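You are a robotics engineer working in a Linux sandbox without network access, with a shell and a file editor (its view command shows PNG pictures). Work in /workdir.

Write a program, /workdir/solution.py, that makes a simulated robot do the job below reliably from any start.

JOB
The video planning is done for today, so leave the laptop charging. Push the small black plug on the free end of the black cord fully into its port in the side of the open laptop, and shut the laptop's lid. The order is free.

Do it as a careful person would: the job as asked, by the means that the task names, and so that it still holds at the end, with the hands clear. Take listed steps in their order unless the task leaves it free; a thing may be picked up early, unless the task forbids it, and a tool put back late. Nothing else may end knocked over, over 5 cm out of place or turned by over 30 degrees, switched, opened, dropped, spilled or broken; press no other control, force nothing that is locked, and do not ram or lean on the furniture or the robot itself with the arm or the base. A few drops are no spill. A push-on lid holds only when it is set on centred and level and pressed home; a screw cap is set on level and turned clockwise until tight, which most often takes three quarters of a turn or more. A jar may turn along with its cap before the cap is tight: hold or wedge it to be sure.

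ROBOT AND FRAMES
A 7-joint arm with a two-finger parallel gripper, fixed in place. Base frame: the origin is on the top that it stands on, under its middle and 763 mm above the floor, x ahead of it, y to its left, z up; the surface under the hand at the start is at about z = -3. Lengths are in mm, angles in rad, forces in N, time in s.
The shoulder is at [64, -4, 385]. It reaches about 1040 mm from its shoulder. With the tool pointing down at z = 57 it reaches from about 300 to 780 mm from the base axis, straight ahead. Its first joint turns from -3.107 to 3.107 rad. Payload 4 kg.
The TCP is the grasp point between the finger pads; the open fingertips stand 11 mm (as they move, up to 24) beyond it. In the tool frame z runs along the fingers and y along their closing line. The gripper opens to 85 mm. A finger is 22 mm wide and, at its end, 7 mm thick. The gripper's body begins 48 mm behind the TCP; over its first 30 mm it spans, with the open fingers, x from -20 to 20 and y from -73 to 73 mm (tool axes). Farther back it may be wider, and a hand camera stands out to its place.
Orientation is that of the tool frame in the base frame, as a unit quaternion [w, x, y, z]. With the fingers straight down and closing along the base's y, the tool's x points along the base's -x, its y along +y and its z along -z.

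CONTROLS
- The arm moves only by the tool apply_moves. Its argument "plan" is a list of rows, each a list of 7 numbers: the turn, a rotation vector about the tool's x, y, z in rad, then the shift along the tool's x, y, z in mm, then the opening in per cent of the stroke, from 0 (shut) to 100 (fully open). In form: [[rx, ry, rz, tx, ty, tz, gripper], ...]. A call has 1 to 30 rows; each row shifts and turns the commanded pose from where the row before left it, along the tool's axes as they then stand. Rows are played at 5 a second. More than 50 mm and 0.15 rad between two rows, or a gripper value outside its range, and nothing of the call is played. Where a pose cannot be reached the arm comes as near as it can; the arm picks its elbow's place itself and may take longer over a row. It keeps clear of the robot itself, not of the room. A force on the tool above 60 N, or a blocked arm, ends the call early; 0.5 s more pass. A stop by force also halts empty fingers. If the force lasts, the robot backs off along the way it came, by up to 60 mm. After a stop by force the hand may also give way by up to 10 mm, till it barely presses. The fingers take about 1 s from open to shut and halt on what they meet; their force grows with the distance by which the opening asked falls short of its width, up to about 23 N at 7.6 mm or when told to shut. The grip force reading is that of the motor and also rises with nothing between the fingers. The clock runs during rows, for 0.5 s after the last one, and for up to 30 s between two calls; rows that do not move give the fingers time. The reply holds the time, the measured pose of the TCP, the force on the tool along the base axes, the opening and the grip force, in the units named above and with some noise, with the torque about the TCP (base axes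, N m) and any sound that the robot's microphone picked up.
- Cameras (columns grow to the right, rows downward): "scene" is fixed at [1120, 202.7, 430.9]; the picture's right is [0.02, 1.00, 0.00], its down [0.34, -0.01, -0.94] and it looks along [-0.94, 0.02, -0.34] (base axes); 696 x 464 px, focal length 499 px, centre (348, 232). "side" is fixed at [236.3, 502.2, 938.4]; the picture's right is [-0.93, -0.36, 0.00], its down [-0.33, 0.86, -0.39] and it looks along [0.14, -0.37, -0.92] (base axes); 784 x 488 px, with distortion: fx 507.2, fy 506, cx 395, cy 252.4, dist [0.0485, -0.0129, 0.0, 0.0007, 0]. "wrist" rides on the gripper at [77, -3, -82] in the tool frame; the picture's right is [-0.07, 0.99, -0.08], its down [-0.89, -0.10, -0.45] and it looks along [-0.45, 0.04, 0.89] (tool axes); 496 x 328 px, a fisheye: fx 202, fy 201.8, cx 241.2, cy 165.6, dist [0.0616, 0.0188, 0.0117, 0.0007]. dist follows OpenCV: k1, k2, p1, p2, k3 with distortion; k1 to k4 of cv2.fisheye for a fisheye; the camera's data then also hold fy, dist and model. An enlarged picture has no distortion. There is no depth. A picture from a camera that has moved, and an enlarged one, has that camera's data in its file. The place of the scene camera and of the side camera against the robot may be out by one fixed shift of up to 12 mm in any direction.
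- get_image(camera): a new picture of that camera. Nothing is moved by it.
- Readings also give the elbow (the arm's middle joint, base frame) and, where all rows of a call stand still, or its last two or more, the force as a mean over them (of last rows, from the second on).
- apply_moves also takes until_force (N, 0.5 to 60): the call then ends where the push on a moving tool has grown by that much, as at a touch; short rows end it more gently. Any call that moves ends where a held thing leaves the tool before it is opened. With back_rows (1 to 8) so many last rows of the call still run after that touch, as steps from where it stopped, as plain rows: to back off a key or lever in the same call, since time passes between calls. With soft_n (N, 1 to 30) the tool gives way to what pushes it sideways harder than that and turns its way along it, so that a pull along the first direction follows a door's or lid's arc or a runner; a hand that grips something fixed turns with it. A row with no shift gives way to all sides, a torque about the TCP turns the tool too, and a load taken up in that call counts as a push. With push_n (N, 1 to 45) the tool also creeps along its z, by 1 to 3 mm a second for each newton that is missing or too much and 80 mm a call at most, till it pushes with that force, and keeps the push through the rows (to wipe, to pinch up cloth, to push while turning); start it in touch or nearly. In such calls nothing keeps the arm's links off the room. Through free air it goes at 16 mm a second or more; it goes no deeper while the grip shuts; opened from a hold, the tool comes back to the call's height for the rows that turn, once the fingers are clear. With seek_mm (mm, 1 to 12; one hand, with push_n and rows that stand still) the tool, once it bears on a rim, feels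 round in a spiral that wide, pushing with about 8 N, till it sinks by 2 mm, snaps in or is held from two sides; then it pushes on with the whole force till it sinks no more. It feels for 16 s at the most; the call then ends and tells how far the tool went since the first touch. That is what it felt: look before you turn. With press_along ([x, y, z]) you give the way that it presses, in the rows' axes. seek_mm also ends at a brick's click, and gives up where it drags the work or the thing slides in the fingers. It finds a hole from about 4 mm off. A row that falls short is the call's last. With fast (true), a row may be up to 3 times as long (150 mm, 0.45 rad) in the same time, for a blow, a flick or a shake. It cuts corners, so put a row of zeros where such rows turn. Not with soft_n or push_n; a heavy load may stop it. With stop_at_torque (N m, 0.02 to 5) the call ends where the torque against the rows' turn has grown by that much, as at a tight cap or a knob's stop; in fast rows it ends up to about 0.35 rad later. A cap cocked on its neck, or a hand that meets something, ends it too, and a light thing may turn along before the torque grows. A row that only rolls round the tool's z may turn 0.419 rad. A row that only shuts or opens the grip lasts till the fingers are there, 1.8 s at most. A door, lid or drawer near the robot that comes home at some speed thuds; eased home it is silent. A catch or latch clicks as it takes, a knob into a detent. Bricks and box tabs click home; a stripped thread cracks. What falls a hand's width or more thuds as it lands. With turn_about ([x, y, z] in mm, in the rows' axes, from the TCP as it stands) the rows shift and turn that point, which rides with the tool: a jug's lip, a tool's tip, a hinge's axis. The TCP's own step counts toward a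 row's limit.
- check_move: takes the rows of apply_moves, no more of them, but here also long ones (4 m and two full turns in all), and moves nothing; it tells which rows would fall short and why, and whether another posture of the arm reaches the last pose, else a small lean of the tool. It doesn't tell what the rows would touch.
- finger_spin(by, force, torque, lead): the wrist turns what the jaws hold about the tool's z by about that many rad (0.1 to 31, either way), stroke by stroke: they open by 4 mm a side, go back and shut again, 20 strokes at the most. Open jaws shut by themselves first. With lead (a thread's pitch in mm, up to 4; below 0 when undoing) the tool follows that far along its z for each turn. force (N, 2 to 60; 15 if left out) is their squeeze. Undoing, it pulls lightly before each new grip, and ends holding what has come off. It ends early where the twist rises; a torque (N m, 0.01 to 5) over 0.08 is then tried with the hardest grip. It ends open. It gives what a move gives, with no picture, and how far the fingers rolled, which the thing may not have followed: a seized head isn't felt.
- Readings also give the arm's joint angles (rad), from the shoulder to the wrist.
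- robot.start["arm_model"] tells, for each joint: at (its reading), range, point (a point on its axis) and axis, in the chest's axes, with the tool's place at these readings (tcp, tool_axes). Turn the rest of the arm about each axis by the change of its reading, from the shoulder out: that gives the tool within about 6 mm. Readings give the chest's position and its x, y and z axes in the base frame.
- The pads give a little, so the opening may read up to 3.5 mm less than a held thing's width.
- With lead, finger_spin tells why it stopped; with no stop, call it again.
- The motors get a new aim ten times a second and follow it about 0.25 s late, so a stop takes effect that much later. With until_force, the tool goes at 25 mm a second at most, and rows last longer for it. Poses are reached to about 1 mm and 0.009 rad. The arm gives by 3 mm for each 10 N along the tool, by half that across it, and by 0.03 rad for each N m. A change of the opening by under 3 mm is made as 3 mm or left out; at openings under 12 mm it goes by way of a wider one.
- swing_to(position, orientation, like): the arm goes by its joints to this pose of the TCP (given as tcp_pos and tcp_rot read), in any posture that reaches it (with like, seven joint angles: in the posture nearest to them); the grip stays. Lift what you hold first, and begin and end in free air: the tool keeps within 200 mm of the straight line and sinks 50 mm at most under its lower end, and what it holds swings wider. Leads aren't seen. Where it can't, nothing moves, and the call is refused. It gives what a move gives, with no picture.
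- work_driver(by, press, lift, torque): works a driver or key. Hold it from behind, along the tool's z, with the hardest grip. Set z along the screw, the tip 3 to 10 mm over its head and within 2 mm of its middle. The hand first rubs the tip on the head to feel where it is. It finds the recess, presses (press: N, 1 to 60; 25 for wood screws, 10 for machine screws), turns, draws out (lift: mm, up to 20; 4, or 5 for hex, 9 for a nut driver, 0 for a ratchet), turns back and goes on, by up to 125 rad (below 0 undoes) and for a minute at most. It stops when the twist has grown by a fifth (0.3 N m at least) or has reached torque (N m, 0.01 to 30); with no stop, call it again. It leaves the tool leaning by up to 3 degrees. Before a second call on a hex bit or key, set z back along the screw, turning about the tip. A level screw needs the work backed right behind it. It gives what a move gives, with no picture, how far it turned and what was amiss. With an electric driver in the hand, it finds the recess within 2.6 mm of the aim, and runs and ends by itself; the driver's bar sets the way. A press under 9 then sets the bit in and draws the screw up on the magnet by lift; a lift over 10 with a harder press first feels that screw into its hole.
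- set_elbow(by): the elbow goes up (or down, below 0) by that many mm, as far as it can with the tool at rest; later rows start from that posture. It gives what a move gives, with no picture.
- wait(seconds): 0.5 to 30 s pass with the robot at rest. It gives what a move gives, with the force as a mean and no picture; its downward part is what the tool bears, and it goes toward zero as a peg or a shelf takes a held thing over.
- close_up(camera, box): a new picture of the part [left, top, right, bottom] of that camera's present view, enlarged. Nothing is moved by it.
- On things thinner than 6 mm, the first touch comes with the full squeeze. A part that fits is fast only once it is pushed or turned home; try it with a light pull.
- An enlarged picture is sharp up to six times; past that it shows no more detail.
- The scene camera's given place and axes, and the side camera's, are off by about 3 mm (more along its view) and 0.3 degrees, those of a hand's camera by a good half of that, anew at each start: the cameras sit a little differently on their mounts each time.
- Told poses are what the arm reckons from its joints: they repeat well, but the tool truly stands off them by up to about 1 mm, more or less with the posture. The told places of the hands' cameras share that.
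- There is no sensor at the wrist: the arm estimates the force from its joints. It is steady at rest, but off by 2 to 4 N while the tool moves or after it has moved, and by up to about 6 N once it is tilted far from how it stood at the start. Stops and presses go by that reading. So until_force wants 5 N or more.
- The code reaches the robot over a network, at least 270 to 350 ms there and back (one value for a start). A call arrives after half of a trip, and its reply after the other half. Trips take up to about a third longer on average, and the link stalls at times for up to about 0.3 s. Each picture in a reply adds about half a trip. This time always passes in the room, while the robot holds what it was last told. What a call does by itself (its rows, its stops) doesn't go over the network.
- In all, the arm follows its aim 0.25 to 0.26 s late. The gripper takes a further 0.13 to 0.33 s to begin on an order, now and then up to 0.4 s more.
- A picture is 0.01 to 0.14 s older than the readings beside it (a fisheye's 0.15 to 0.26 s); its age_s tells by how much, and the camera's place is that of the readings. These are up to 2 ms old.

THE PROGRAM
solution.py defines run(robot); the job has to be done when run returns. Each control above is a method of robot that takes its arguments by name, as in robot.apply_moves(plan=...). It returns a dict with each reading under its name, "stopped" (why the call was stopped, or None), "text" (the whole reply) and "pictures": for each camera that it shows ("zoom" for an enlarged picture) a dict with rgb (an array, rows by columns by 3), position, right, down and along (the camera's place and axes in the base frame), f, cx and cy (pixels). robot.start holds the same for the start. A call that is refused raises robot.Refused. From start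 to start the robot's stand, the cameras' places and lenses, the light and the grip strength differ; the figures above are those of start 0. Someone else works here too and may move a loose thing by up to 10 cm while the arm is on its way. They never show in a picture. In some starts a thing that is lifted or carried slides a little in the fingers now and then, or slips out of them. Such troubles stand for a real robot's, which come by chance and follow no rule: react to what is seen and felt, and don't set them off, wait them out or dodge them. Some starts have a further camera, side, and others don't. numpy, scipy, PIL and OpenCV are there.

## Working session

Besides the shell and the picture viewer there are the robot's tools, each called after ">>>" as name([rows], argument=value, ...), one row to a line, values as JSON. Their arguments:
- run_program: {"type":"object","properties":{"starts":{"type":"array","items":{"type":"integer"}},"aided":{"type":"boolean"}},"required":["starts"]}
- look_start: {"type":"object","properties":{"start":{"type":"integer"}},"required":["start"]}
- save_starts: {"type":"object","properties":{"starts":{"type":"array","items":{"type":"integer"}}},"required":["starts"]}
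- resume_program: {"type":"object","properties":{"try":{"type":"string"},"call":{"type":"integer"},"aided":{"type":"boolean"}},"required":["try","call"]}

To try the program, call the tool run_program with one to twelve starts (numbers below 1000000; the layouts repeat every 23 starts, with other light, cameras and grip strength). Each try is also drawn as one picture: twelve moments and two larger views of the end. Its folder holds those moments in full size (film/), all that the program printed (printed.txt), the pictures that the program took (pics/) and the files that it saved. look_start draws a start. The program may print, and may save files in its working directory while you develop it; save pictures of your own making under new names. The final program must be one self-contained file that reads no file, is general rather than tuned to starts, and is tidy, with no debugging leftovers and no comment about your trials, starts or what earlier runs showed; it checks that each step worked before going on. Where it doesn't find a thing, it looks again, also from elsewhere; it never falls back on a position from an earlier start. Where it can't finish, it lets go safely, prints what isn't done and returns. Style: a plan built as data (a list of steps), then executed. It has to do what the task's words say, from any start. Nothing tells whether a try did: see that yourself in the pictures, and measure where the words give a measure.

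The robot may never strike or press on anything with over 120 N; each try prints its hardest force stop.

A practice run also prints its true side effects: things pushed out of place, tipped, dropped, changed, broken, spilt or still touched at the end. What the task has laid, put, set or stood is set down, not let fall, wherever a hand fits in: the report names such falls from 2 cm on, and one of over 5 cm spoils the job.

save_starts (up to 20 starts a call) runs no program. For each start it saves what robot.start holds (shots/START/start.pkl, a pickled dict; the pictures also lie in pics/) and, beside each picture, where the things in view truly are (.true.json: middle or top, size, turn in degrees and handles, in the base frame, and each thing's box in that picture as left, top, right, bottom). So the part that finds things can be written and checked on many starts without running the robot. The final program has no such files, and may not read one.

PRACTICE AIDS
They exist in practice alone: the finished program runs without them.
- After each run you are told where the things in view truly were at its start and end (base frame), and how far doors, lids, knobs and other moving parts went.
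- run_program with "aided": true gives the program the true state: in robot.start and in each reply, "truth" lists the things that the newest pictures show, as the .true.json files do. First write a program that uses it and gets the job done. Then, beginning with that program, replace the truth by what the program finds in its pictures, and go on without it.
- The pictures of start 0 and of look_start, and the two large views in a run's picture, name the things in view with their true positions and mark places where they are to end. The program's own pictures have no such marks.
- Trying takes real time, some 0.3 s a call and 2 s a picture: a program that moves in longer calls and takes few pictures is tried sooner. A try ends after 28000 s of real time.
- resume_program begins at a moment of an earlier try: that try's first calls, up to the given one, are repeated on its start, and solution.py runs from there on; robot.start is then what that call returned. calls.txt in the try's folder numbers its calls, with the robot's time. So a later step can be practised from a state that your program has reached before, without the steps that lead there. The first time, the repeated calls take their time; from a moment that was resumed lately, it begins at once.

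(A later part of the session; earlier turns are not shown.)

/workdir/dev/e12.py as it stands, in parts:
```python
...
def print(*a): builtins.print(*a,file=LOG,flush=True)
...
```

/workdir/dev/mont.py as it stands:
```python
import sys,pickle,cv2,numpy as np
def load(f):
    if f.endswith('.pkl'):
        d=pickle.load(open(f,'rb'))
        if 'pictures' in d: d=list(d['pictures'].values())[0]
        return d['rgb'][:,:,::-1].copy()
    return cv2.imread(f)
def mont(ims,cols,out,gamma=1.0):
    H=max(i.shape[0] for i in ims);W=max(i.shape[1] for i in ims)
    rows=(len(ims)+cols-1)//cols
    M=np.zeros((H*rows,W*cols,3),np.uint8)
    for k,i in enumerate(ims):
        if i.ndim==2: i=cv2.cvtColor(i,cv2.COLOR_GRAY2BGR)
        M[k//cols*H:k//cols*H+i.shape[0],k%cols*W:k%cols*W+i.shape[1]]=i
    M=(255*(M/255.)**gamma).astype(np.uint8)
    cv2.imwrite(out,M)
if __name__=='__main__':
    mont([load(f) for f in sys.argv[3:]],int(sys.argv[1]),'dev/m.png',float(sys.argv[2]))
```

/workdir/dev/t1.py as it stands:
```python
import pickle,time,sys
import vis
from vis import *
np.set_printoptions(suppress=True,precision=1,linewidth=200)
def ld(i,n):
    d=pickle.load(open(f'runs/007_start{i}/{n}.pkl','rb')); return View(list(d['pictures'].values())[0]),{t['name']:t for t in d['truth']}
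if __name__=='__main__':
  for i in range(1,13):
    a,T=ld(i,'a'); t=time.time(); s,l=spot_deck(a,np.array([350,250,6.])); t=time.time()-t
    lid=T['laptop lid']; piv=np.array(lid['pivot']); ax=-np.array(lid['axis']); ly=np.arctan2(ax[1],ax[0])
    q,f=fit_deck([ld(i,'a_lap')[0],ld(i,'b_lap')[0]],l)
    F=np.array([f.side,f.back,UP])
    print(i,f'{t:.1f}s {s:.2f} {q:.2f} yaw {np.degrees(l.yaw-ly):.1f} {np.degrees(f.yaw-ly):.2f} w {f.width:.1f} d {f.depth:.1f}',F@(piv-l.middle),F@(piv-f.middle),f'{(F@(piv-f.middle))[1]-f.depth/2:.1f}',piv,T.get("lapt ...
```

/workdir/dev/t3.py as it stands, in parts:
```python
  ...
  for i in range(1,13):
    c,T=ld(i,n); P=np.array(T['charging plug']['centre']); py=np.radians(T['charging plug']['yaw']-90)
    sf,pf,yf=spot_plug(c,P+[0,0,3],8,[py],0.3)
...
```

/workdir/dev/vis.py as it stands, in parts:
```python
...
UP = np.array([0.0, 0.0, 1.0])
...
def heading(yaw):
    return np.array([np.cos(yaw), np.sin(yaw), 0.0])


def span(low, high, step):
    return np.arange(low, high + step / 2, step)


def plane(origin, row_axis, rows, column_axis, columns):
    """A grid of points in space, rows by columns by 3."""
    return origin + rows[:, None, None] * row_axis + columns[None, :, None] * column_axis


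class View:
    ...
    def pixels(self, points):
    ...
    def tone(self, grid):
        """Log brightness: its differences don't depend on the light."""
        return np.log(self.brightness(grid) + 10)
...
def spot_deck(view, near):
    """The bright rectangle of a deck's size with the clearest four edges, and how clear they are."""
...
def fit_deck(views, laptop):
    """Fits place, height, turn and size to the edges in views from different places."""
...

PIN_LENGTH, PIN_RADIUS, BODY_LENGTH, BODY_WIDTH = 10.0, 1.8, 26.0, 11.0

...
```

View /workdir/dev/m.png

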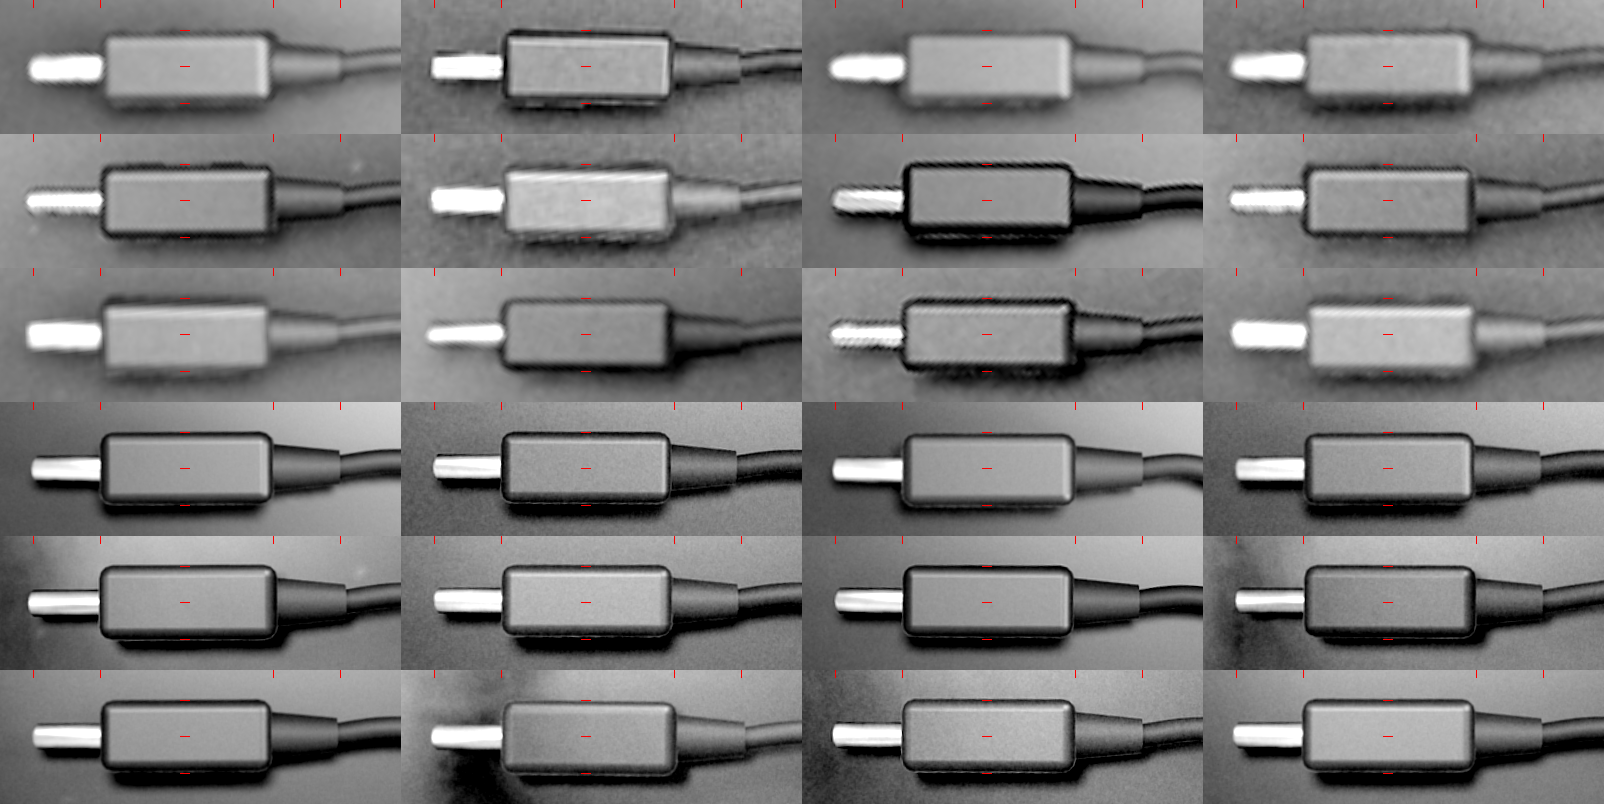

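```bash
cd /workdir && python3 - <<'EOF'
s=open('dev/vis.py').read()
s=s[:s.index("PIN_LENGTH, PIN_RADIUS")]
s+='''
def mirrored(bright, dark, contrast):
    """A patch pair together with its mirror image across the pattern's long axis."""
    def flip(patch):
        return patch[0], patch[1], -patch[3], -patch[2]
    return [(bright, dark, contrast), (flip(bright), flip(dark), contrast)]


BODY = [*mirrored((-11, 11, 3, 4.4), (-11, 11, 4.8, 5.8), 0.25),
        ((10.4, 11.8, -4, 4), (12.2, 13.4, -5, 5), 0.2)]
PLUG = [*BODY,
        *mirrored((-22, -14, -1.2, 1.2), (-22, -14, 2.6, 4.6), 0.5),
        ((-22.6, -19, -1.2, 1.2), (-26, -23.4, -1.6, 1.6), 0.5),
        ((-17, -13.4, -1.2, 1.2), (-11, 11, -3, 3), 0.3)]
PIN = [*mirrored((1, 7, -1.6, 1.6), (1, 7, 1.9, 3.4), 0.5),
       ((0, 2, -1, 1), (-1.6, -0.1, -1, 1), 0.5)]
PORT = [*mirrored((-2, 2, -2.4, 2.4), (-2, 2, 3.8, 5.4), 0.5),
        *mirrored((-1.6, 1.6, -2.4, 2.4), (-1.6, 1.6, 2.5, 4.5), 0.5),
        ((-1.8, 2, -2, 2), (-3.2, -2, -2, 2), 0.5),
        ((-2, 3, -2, 2), (3.1, 4.1, -2, 2), 0.5)]
PORT = [(d,b,c) for b,d,c in PORT]+[((5.5, 9, -4, 4), (-3, 3, -5, 5), 0.5)]


def best_match(view, pattern, near, axes, reach, step):
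    """Where in a plane round `near` the view fits the pattern best: (fit from 0 to 1, place)."""
    patches = np.array([patch for pair in pattern for patch in pair[:2]])
    rim = np.ceil([np.abs(patches[:, :2]).max() / step, np.abs(patches[:, 2:]).max() / step]).astype(int) + 1
    count = np.round(np.array(reach) / step).astype(int)
    ticks = [(np.arange(-n, n) + 0.5) * step for n in rim + count]
    sums = cv2.integral(view.tone(plane(near, axes[0], ticks[0], axes[1], ticks[1])))

    def mean(patch):
        x0, x1, y0, y1 = np.round(np.array(patch) / step).astype(int) + np.repeat(rim, 2)
        a, b, c, d = (sums[x:x + 2 * count[0] + 1, y:y + 2 * count[1] + 1] for x in (x0, x1) for y in (y0, y1))
        return np.float32(a - b - c + d) / ((x1 - x0) * (y1 - y0))

    fit = np.prod([np.tanh(np.maximum(mean(bright) - mean(dark), 0) / contrast)
                   for bright, dark, contrast in pattern], axis=0)
    offset = (np.unravel_index(fit.argmax(), fit.shape) - count) * step
    return fit.max() ** (1 / len(pattern)), near + offset @ np.array(axes)


def best_turned_match(view, pattern, near, yaws, reach, step):
    """The same for a level pattern whose turn isn't known: (fit, place, yaw)."""
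    matches = [(*best_match(view, pattern, near, (heading(yaw), heading(yaw + np.pi / 2)), (reach, reach), step), yaw)
               for yaw in yaws]
    return max(matches, key=lambda match: match[0])
'''
open('dev/vis.py','w').write(s)
EOF
cat > dev/t2.py <<'EOF'
from t1 import *
Y=np.radians(span(-180,175,5))
for i in range(1,13):
    b,T=ld(i,'b_plug'); P=np.array(T['charging plug']['centre']); py=np.radians(T['charging plug']['yaw']-90)
    near=np.r_[b.position[:2],P[2]+4]; st=0.7
    t=time.time(); s,p,y=best_turned_match(b,PLUG,near,Y,170,st); t=time.time()-t
    u,v=b.pixels(P); g=b.grey.copy(); m=np.zeros(g.shape,np.uint8); cv2.circle(m,(int(u),int(v)),52,1,-1); b.grey=cv2.inpaint(g.astype(np.uint8),m,3,cv2.INPAINT_TELEA).astype(np.float32)
    s2,p2,_=best_turned_match(b,PLUG,near,Y,170,st)
    al=ld(i,'a_lap')[0]; s3=best_turned_match(al,PLUG,np.array([350,250,3.]),Y,170,st)[0]
    c,T=ld(i,'c_plug'); t2=time.time(); sf,pf,yf=best_turned_match(c,PLUG,p,y+np.radians(span(-8,8,.5)),15,0.2); t2=time.time()-t2
    print(i,f'{t:.1f}s {s:.2f} false {s2:.2f} {s3:.2f}',p-P,f'{np.degrees(y-py):.1f} | {t2:.1f}s {sf:.2f}',pf-P,f'{np.degrees(yf-py):.1f}')
EOF
python3 dev/t2.py
```

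```text
1 2.0s 0.94 false 0.54 0.94 [-3.8  0.8  4. ] -1.0 | 0.1s 0.95 [-1.9  3.   4. ] 0.5
2 1.9s 0.95 false 0.63 0.85 [0.  3.7 4. ] 3.0 | 0.2s 0.96 [0.9 3.  4. ] 1.0
3 2.0s 0.94 false 0.59 0.85 [-0.7  3.3  4. ] 0.0 | 0.1s 0.95 [1.8 2.7 4. ] 0.0
4 1.8s 0.93 false 0.59 0.88 [-2.3  0.6  4. ] -2.0 | 0.2s 0.95 [-1.4  1.4  4. ] 0.5
5 2.0s 0.88 false 0.57 0.86 [1.4 0.2 4. ] 2.0 | 0.1s 0.94 [1.6 1.7 4. ] 0.5
6 1.8s 0.96 false 0.58 0.87 [-2.8  0.1  4. ] -1.0 | 0.1s 0.96 [-2.1 -0.1  4. ] 1.0
7 1.7s 0.87 false 0.83 0.95 [-0.5  3.5  4. ] 0.0 | 0.1s 0.95 [0.3 2.8 4. ] 1.0
8 1.7s 0.91 false 0.75 0.88 [-0.  1.  4.] -1.0 | 0.1s 0.93 [-1.7  1.4  4. ] 1.0
9 1.7s 0.93 false 0.62 0.89 [-2.   0.2  4. ] -2.0 | 0.1s 0.95 [-1.9  1.2  4. ] 1.0
10 1.7s 0.82 false 0.64 0.84 [ 2.6 -0.8  4. ] 2.0 | 0.1s 0.94 [ 1.5 -0.   4. ] 0.5
11 1.6s 0.88 false 0.72 0.96 [ 0.5 -0.3  4. ] -2.0 | 0.1s 0.97 [-0.7  0.3  4. ] 0.5
12 1.6s 0.96 false 0.62 0.97 [0.9 2.4 4. ] 1.0 | 0.1s 0.96 [0.7 2.3 4. ] 1.0
```

```bash
cd /workdir && python3 - <<'EOF'
s=open('dev/vis.py').read()
s=s[:s.index("def mirrored")]
s+='''
def mirrored(bright, dark, contrast):
    """A patch pair together with its mirror image across the pattern's first axis."""
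    def flip(patch):
        return patch[0], patch[1], -patch[3], -patch[2]
    return [(bright, dark, contrast), (flip(bright), flip(dark), contrast)]


@dataclass
class Pattern:
    contrasts: list
    plain: tuple = ()


BODY = Pattern([*mirrored((-11, 0, 3, 4.4), (-11, 0, 4.8, 5.8), 0.2),
                *mirrored((0, 11, 3, 4.4), (0, 11, 4.8, 5.8), 0.2),
                ((10.4, 11.8, -4, 4), (12.2, 13.4, -5, 5), 0.2)],
               plain=((-10, 9, -2.2, 2.2),))
PLUG = Pattern([*BODY.contrasts,
                *mirrored((-22, -18, -1.2, 1.2), (-22, -18, 2.6, 5.6), 0.5),
                *mirrored((-18, -14, -1.2, 1.2), (-18, -14, 2.6, 5.6), 0.5),
                ((-22.6, -19, -1.2, 1.2), (-27, -23.4, -1.6, 1.6), 0.5),
                ((-17, -13.4, -1.2, 1.2), (-11, 11, -3, 3), 0.4)],
               plain=BODY.plain)
PIN = Pattern([*mirrored((1, 7, -1.6, 1.6), (1, 7, 1.9, 3.4), 0.5),
               ((0, 2, -1, 1), (-1.6, -0.1, -1, 1), 0.5)])
PORT = Pattern([*mirrored((-2, 2, 3.8, 5.4), (-2, 2, -2.4, 2.4), 0.5),
                *mirrored((-1.6, 1.6, 2.5, 4.5), (-1.6, 1.6, -2.4, 2.4), 0.5),
                ((-3.2, -2, -2, 2), (-1.8, 2, -2, 2), 0.5),
                ((3.1, 4.1, -2, 2), (-2, 3, -2, 2), 0.5),
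                ((5.5, 9, -4, 4), (-3, 3, -5, 5), 0.5)])


def best_match(view, pattern, near, axes, reach, step):
    """Where in a plane round `near` the view fits the pattern best: (fit from 0 to 1, place)."""
    patches = np.abs([patch for pair in pattern.contrasts for patch in pair[:2]])
    rim = np.ceil([patches[:, :2].max() / step, patches[:, 2:].max() / step]).astype(int) + 1
    count = np.round(np.array(reach) / step).astype(int)
    ticks = [(np.arange(-n, n) + 0.5) * step for n in rim + count]
    sums, squares = cv2.integral2(view.tone(plane(near, axes[0], ticks[0], axes[1], ticks[1])))

    def mean(patch, table=sums):
        x0, x1, y0, y1 = np.round(np.array(patch) / step).astype(int) + np.repeat(rim, 2)
        a, b, c, d = (table[x:x + 2 * count[0] + 1, y:y + 2 * count[1] + 1] for x in (x0, x1) for y in (y0, y1))
        return np.float32(a - b - c + d) / np.float32((x1 - x0) * (y1 - y0))

    fit = 1.0
    for bright, dark, contrast in pattern.contrasts:
        fit = fit * np.tanh(np.maximum(mean(bright) - mean(dark), 0) / contrast)
    for patch in pattern.plain:
        fit = fit * np.exp((mean(patch) ** 2 - mean(patch, squares)) / 0.06 ** 2)
    offset = (np.unravel_index(fit.argmax(), fit.shape) - count) * step
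    return fit.max() ** (1 / len(pattern.contrasts)), near + offset @ np.array(axes)


def best_turned_match(view, pattern, near, yaws, reach, step):
    """The same for a level pattern whose turn isn't known: (fit, place, yaw)."""
    matches = [(*best_match(view, pattern, near, (heading(yaw), heading(yaw + np.pi / 2)), (reach, reach), step), yaw)
               for yaw in yaws]
    return max(matches, key=lambda match: match[0])
'''
open('dev/vis.py','w').write(s)
EOF
python3 dev/t2.py
cat > dev/t4.py <<'EOF'
from t1 import *
from mont import mont
ims=[]
for i in range(1,13):
    a,T=ld(i,'a'); s,l=spot_deck(a,np.array([350,250,6.])); q,f=fit_deck([ld(i,'a_lap')[0],ld(i,'b_lap')[0]],l)
    near=f.middle+f.side*f.width/2+f.back*57-UP*4; F=np.array([f.side,f.back,UP]); out=[i]
    for n in ['d_side','e_port','i_hand']:
        v,T=ld(i,n); s,p=best_match(v,PORT,near,(UP,f.back),(10,55 if n=='d_side' else 8),0.2); out+=[f'{s:.2f}',F@(p-near)]
    v,_=ld(i,'d_side'); out+=[f'false {best_match(v,PORT,near-f.back*40,(UP,f.back),(10,30),0.2)[0]:.2f}']
    v,T=ld(i,'h_hand'); P=np.array(T['charging plug']['centre']); out+=[f'{best_match(v,PORT,P-f.side*33,(UP,f.back),(10,8),0.2)[0]:.2f}']
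    v,T=ld(i,'i_hand'); P=np.array(T['charging plug']['centre']); tip=P-f.side*24.8
    s,t=best_match(v,PIN,tip,(f.side,f.back),(10,7),0.1); out+=[f'pin {s:.2f}',F@(t-tip)]
    g=plane(t,f.side,span(-18,14,.12),f.back,span(-9,9,.12)); im=cv2.cvtColor(np.clip((v.tone(g)-2.3)*80,0,255).astype(np.uint8),cv2.COLOR_GRAY2BGR); cv2.drawMarker(im,(75,150),(0,0,255),0,10); ims.append(im)
    g=plane(p,-UP,span(-18,14,.12),f.back,span(-9,9,.12)); im=cv2.cvtColor(np.clip((v.tone(g)-2.3)*80,0,255).astype(np.uint8),cv2.COLOR_GRAY2BGR); cv2.drawMarker(im,(75,150),(0,0,255),0,10); ims.append(im)
    v,T=ld(i,'j_hand'); P=np.array(T['charging plug']['centre']); tip=P-f.side*24.8
    s,t=best_match(v,PIN,tip,(f.side,f.back),(10,7),0.1); out+=[f'nopin {s:.2f}']
    print(*out)
mont(ims,12,'dev/m.png')
EOF
python3 dev/t4.py
```

```text
1 1.6s 0.94 false 0.47 0.37 [-3.8  0.8  4. ] -1.0 | 0.2s 0.93 [-1.9  3.   4. ] 0.5
2 1.9s 0.94 false 0.48 0.38 [0.  3.7 4. ] 3.0 | 0.1s 0.94 [1.1 2.9 4. ] 1.0
3 1.7s 0.93 false 0.51 0.33 [-0.7  3.3  4. ] 0.0 | 0.1s 0.93 [2.  2.6 4. ] 0.0
4 1.5s 0.92 false 0.57 0.33 [-2.3  0.6  4. ] -2.0 | 0.1s 0.93 [-1.4  1.4  4. ] 0.5
5 1.7s 0.87 false 0.51 0.35 [ 1.9 -0.3  4. ] 2.0 | 0.1s 0.92 [1.7 1.7 4. ] -0.0
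6 1.6s 0.95 false 0.57 0.39 [-2.8  0.1  4. ] -1.0 | 0.1s 0.95 [-2.1 -0.1  4. ] 1.0
7 1.7s 0.85 false 0.53 0.40 [-0.5  3.5  4. ] 0.0 | 0.1s 0.93 [0.3 2.8 4. ] 1.0
8 1.7s 0.91 false 0.66 0.42 [-0.  1.  4.] -1.0 | 0.1s 0.87 [-1.6  1.5  4. ] 1.0
9 1.7s 0.94 false 0.56 0.42 [-1.3  0.7  4. ] 3.0 | 0.2s 0.94 [-1.9  1.1  4. ] 0.5
10 1.7s 0.82 false 0.55 0.41 [ 2.6 -0.8  4. ] 2.0 | 0.2s 0.88 [1.6 0.3 4. ] 1.0
11 1.8s 0.84 false 0.45 0.48 [ 0.5 -0.3  4. ] -2.0 | 0.1s 0.91 [-0.2  0.7  4. ] 1.0
12 1.6s 0.96 false 0.48 0.35 [0.9 2.4 4. ] 1.0 | 0.1s 0.95 [0.7 2.3 4. ] 1.0
1 0.98 [ 0.   2.6 -0.6] 0.92 [ 0.   2.6 -0.4] 0.23 [ 0.  -6.8 -4.4] false 0.73 0.07 pin 0.96 [-5.3  1.6  0. ] nopin 0.28
2 0.97 [-0.   0.8 -1.2] 0.91 [-0.   0.8 -1.4] 0.98 [ 0.   0.6 -1.6] false 0.72 0.02 pin 0.98 [3.5 2.2 0. ] nopin 0.66
3 0.97 [ 0.   2.2 -0.8] 0.90 [-0.   2.  -0.2] 0.96 [ 0.   1.4 -0.4] false 0.70 0.19 pin 0.97 [-1.2  3.1  0. ] nopin 0.59
4 0.96 [ 0.   2.4 -1.2] 0.88 [ 0.   2.  -1.4] 0.98 [-0.   1.8 -1. ] false 0.65 0.13 pin 0.98 [-0.9  1.2  0. ] nopin 0.24
5 0.97 [ 0.   2.4 -0.8] 0.93 [-0.   2.2 -1.4] 0.97 [-0.   2.2 -1.2] false 0.74 0.22 pin 0.97 [-2.4 -0.6  0. ] nopin 0.32
6 0.97 [-0.   1.  -0.8] 0.94 [-0.   1.2 -1. ] 0.98 [-0.   1.  -0.8] false 0.73 0.13 pin 0.99 [-1.2 -0.5  0. ] nopin 0.32
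7 0.97 [0.  0.8 0.2] 0.92 [-0.   1.   0.4] 0.98 [0.  0.6 0. ] false 0.67 0.19 pin 0.97 [1.3 1.3 0. ] nopin 0.64
8 0.98 [0.  1.4 0. ] 0.92 [0.  1.4 0. ] 0.97 [-0.   1.2  0.2] false 0.72 0.20 pin 0.96 [0.5 1.5 0. ] nopin 0.53
9 0.95 [0.  2.4 0.6] 0.89 [0.  2.4 0.8] 0.97 [-0.   2.2  1. ] false 0.65 0.19 pin 0.96 [0.2 0.8 0. ] nopin 0.29
10 0.96 [-0.   3.2  1.4] 0.91 [-0.   3.2  1.8] 0.97 [-0.   3.4  2. ] false 0.72 0.18 pin 0.98 [-0.8 -0.5  0. ] nopin 0.31
11 0.97 [-0.   2.6 -0.2] 0.92 [-0.   2.6 -0.2] 0.98 [0.  2.8 0. ] false 0.71 0.00 pin 0.98 [-0.8  0.9  0. ] nopin 0.29
12 0.97 [ 0.   1.  -0.2] 0.90 [0. 1. 0.] 0.98 [0.  0.8 0.4] false 0.71 0.10 pin 0.98 [-0.6  0.7  0. ] nopin 0.33
```

View /workdir/dev/m.png

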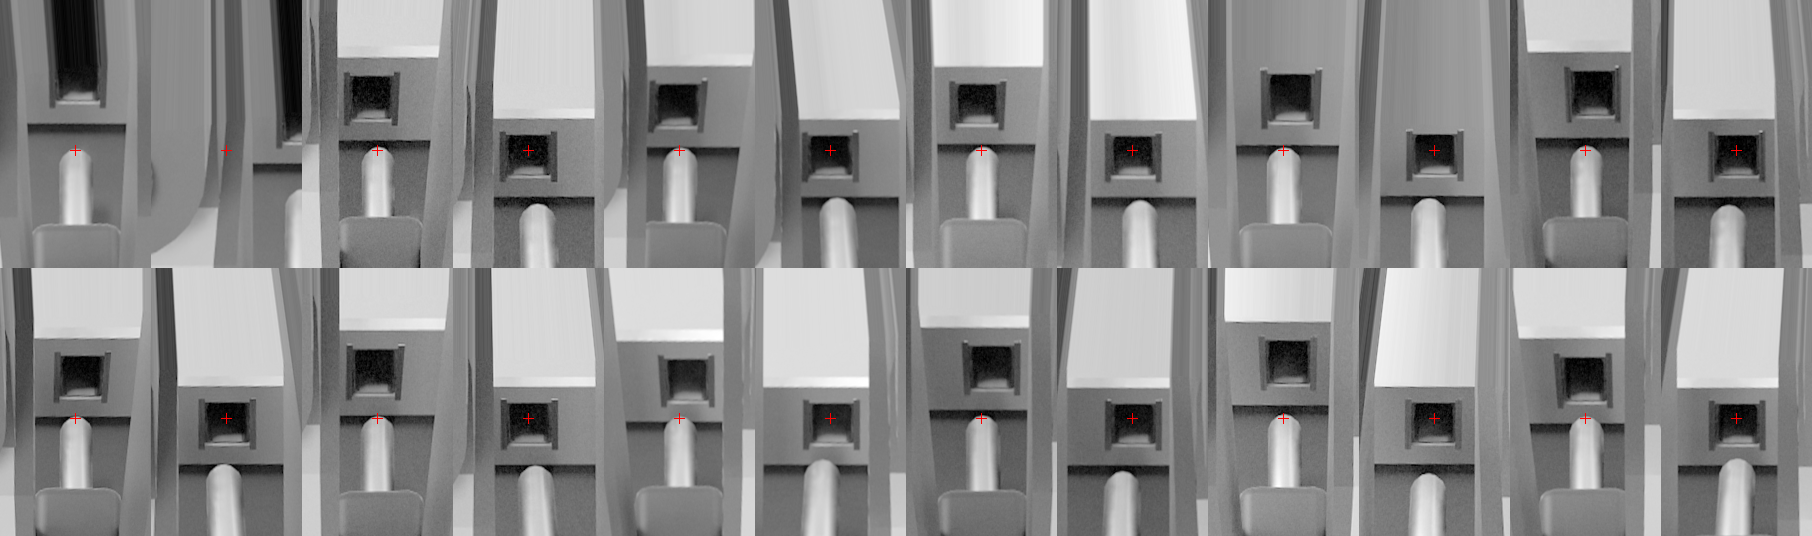

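```bash
cd /workdir
python3 - <<'EOF'
import re,numpy as np
for i in range(1,13):
    L=open(f'runs/007_start{i}/log.txt').read().splitlines()
    at=lambda l: [float(x) for x in re.search(r'at \[(.*?)\]',l).group(1).split()]
    k=[j for j,l in enumerate(L) if l.startswith('table')][0]; s=[j for j,l in enumerate(L) if l.startswith('seek')][0]
    zt=float(L[k].split()[1]); zg=at(L[k+2])[2]
    print(i,L[k],'zg-zt %.1f'%(zg-zt),'pre %.1f'%(at(L[s-3])[2]-zg),'seated %.1f'%(at(L[s-1])[2]-zg),L[s-1].split('F')[1][:32],L[s][-40:],re.findall(r', (\d+)\), \(',L[s-2])[0])
EOF
```

```text
1 table 13.6 [-9.0, 1.0] zg-zt 2.0 pre 1.8 seated 3.6  [1.1, 0.0, 0.8] w 10.8 None )] [-3.96638043 -0.07419919 21.0464325 ] 91
2 table 14.8 [-9.0, 1.0] zg-zt 2.1 pre 2.1 seated 1.9  [0.2, -0.6, -2.0] w 10.8 stoppe )] [-3.46562374 -0.23970284 20.70028972] 90
3 table 17.6 [-6.0, 4.0] zg-zt 1.9 pre 2.4 seated 3.3  [7.2, -1.1, 3.4] w 10.8 None )] [-4.74102515 -0.06104099 20.44600094] 90
4 table 20.4 [-2.0, 8.0] zg-zt 2.4 pre 3.3 seated 2.2  [0.4, -0.7, 0.6] w 10.8 stopped )] [-4.55855746 -0.47945061 19.89873566] 90
5 table 21.0 [-3.0, 7.0] zg-zt 1.9 pre 1.9 seated 2.0  [1.8, 0.5, -0.6] w 10.8 stopped )] [-4.04160776  0.23519185 20.80168482] 90
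6 table 21.5 [-2.0, 8.0] zg-zt 2.1 pre 1.8 seated 1.7  [3.0, 1.4, 0.1] w 10.8 stopped  )] [-3.72805432  0.11941004 20.20933824] 90
7 table 22.1 [-2.0, 8.0] zg-zt 1.9 pre 2.7 seated 2.3  [3.7, 0.9, 0.1] w 10.8 stopped  )] [-3.23174117  0.68826747 20.16710532] 90
8 table 17.9 [-6.0, 4.0] zg-zt 1.7 pre 1.8 seated 2.3  [-0.4, -0.4, -0.7] w 10.8 stopp )] [-4.28053092 -0.19773418 21.76000819] 92
9 table 16.1 [-8.0, 2.0] zg-zt 1.7 pre 2.7 seated 2.3  [-0.7, -2.8, 0.7] w 10.8 stoppe )] [-4.03115461  0.45175037 19.91596631] 90
10 table 22.7 [-2.0, 8.0] zg-zt 1.9 pre 3.2 seated 2.2  [-0.3, 0.0, -0.6] w 10.8 stoppe )] [-4.56122945  0.45835623 20.56392704] 90
11 table 22.8 [-1.0, 9.0] zg-zt 1.6 pre 2.2 seated 2.1  [-1.1, -2.3, 0.8] w 10.8 stoppe )] [-3.93060364 -0.50089383 20.43329294] 90
12 table 21.3 [-2.0, 8.0] zg-zt 2.1 pre 1.8 seated 2.1  [0.3, -0.2, 0.9] w 10.7 stopped )] [-4.1579163   0.05185489 20.34328005] 90
```

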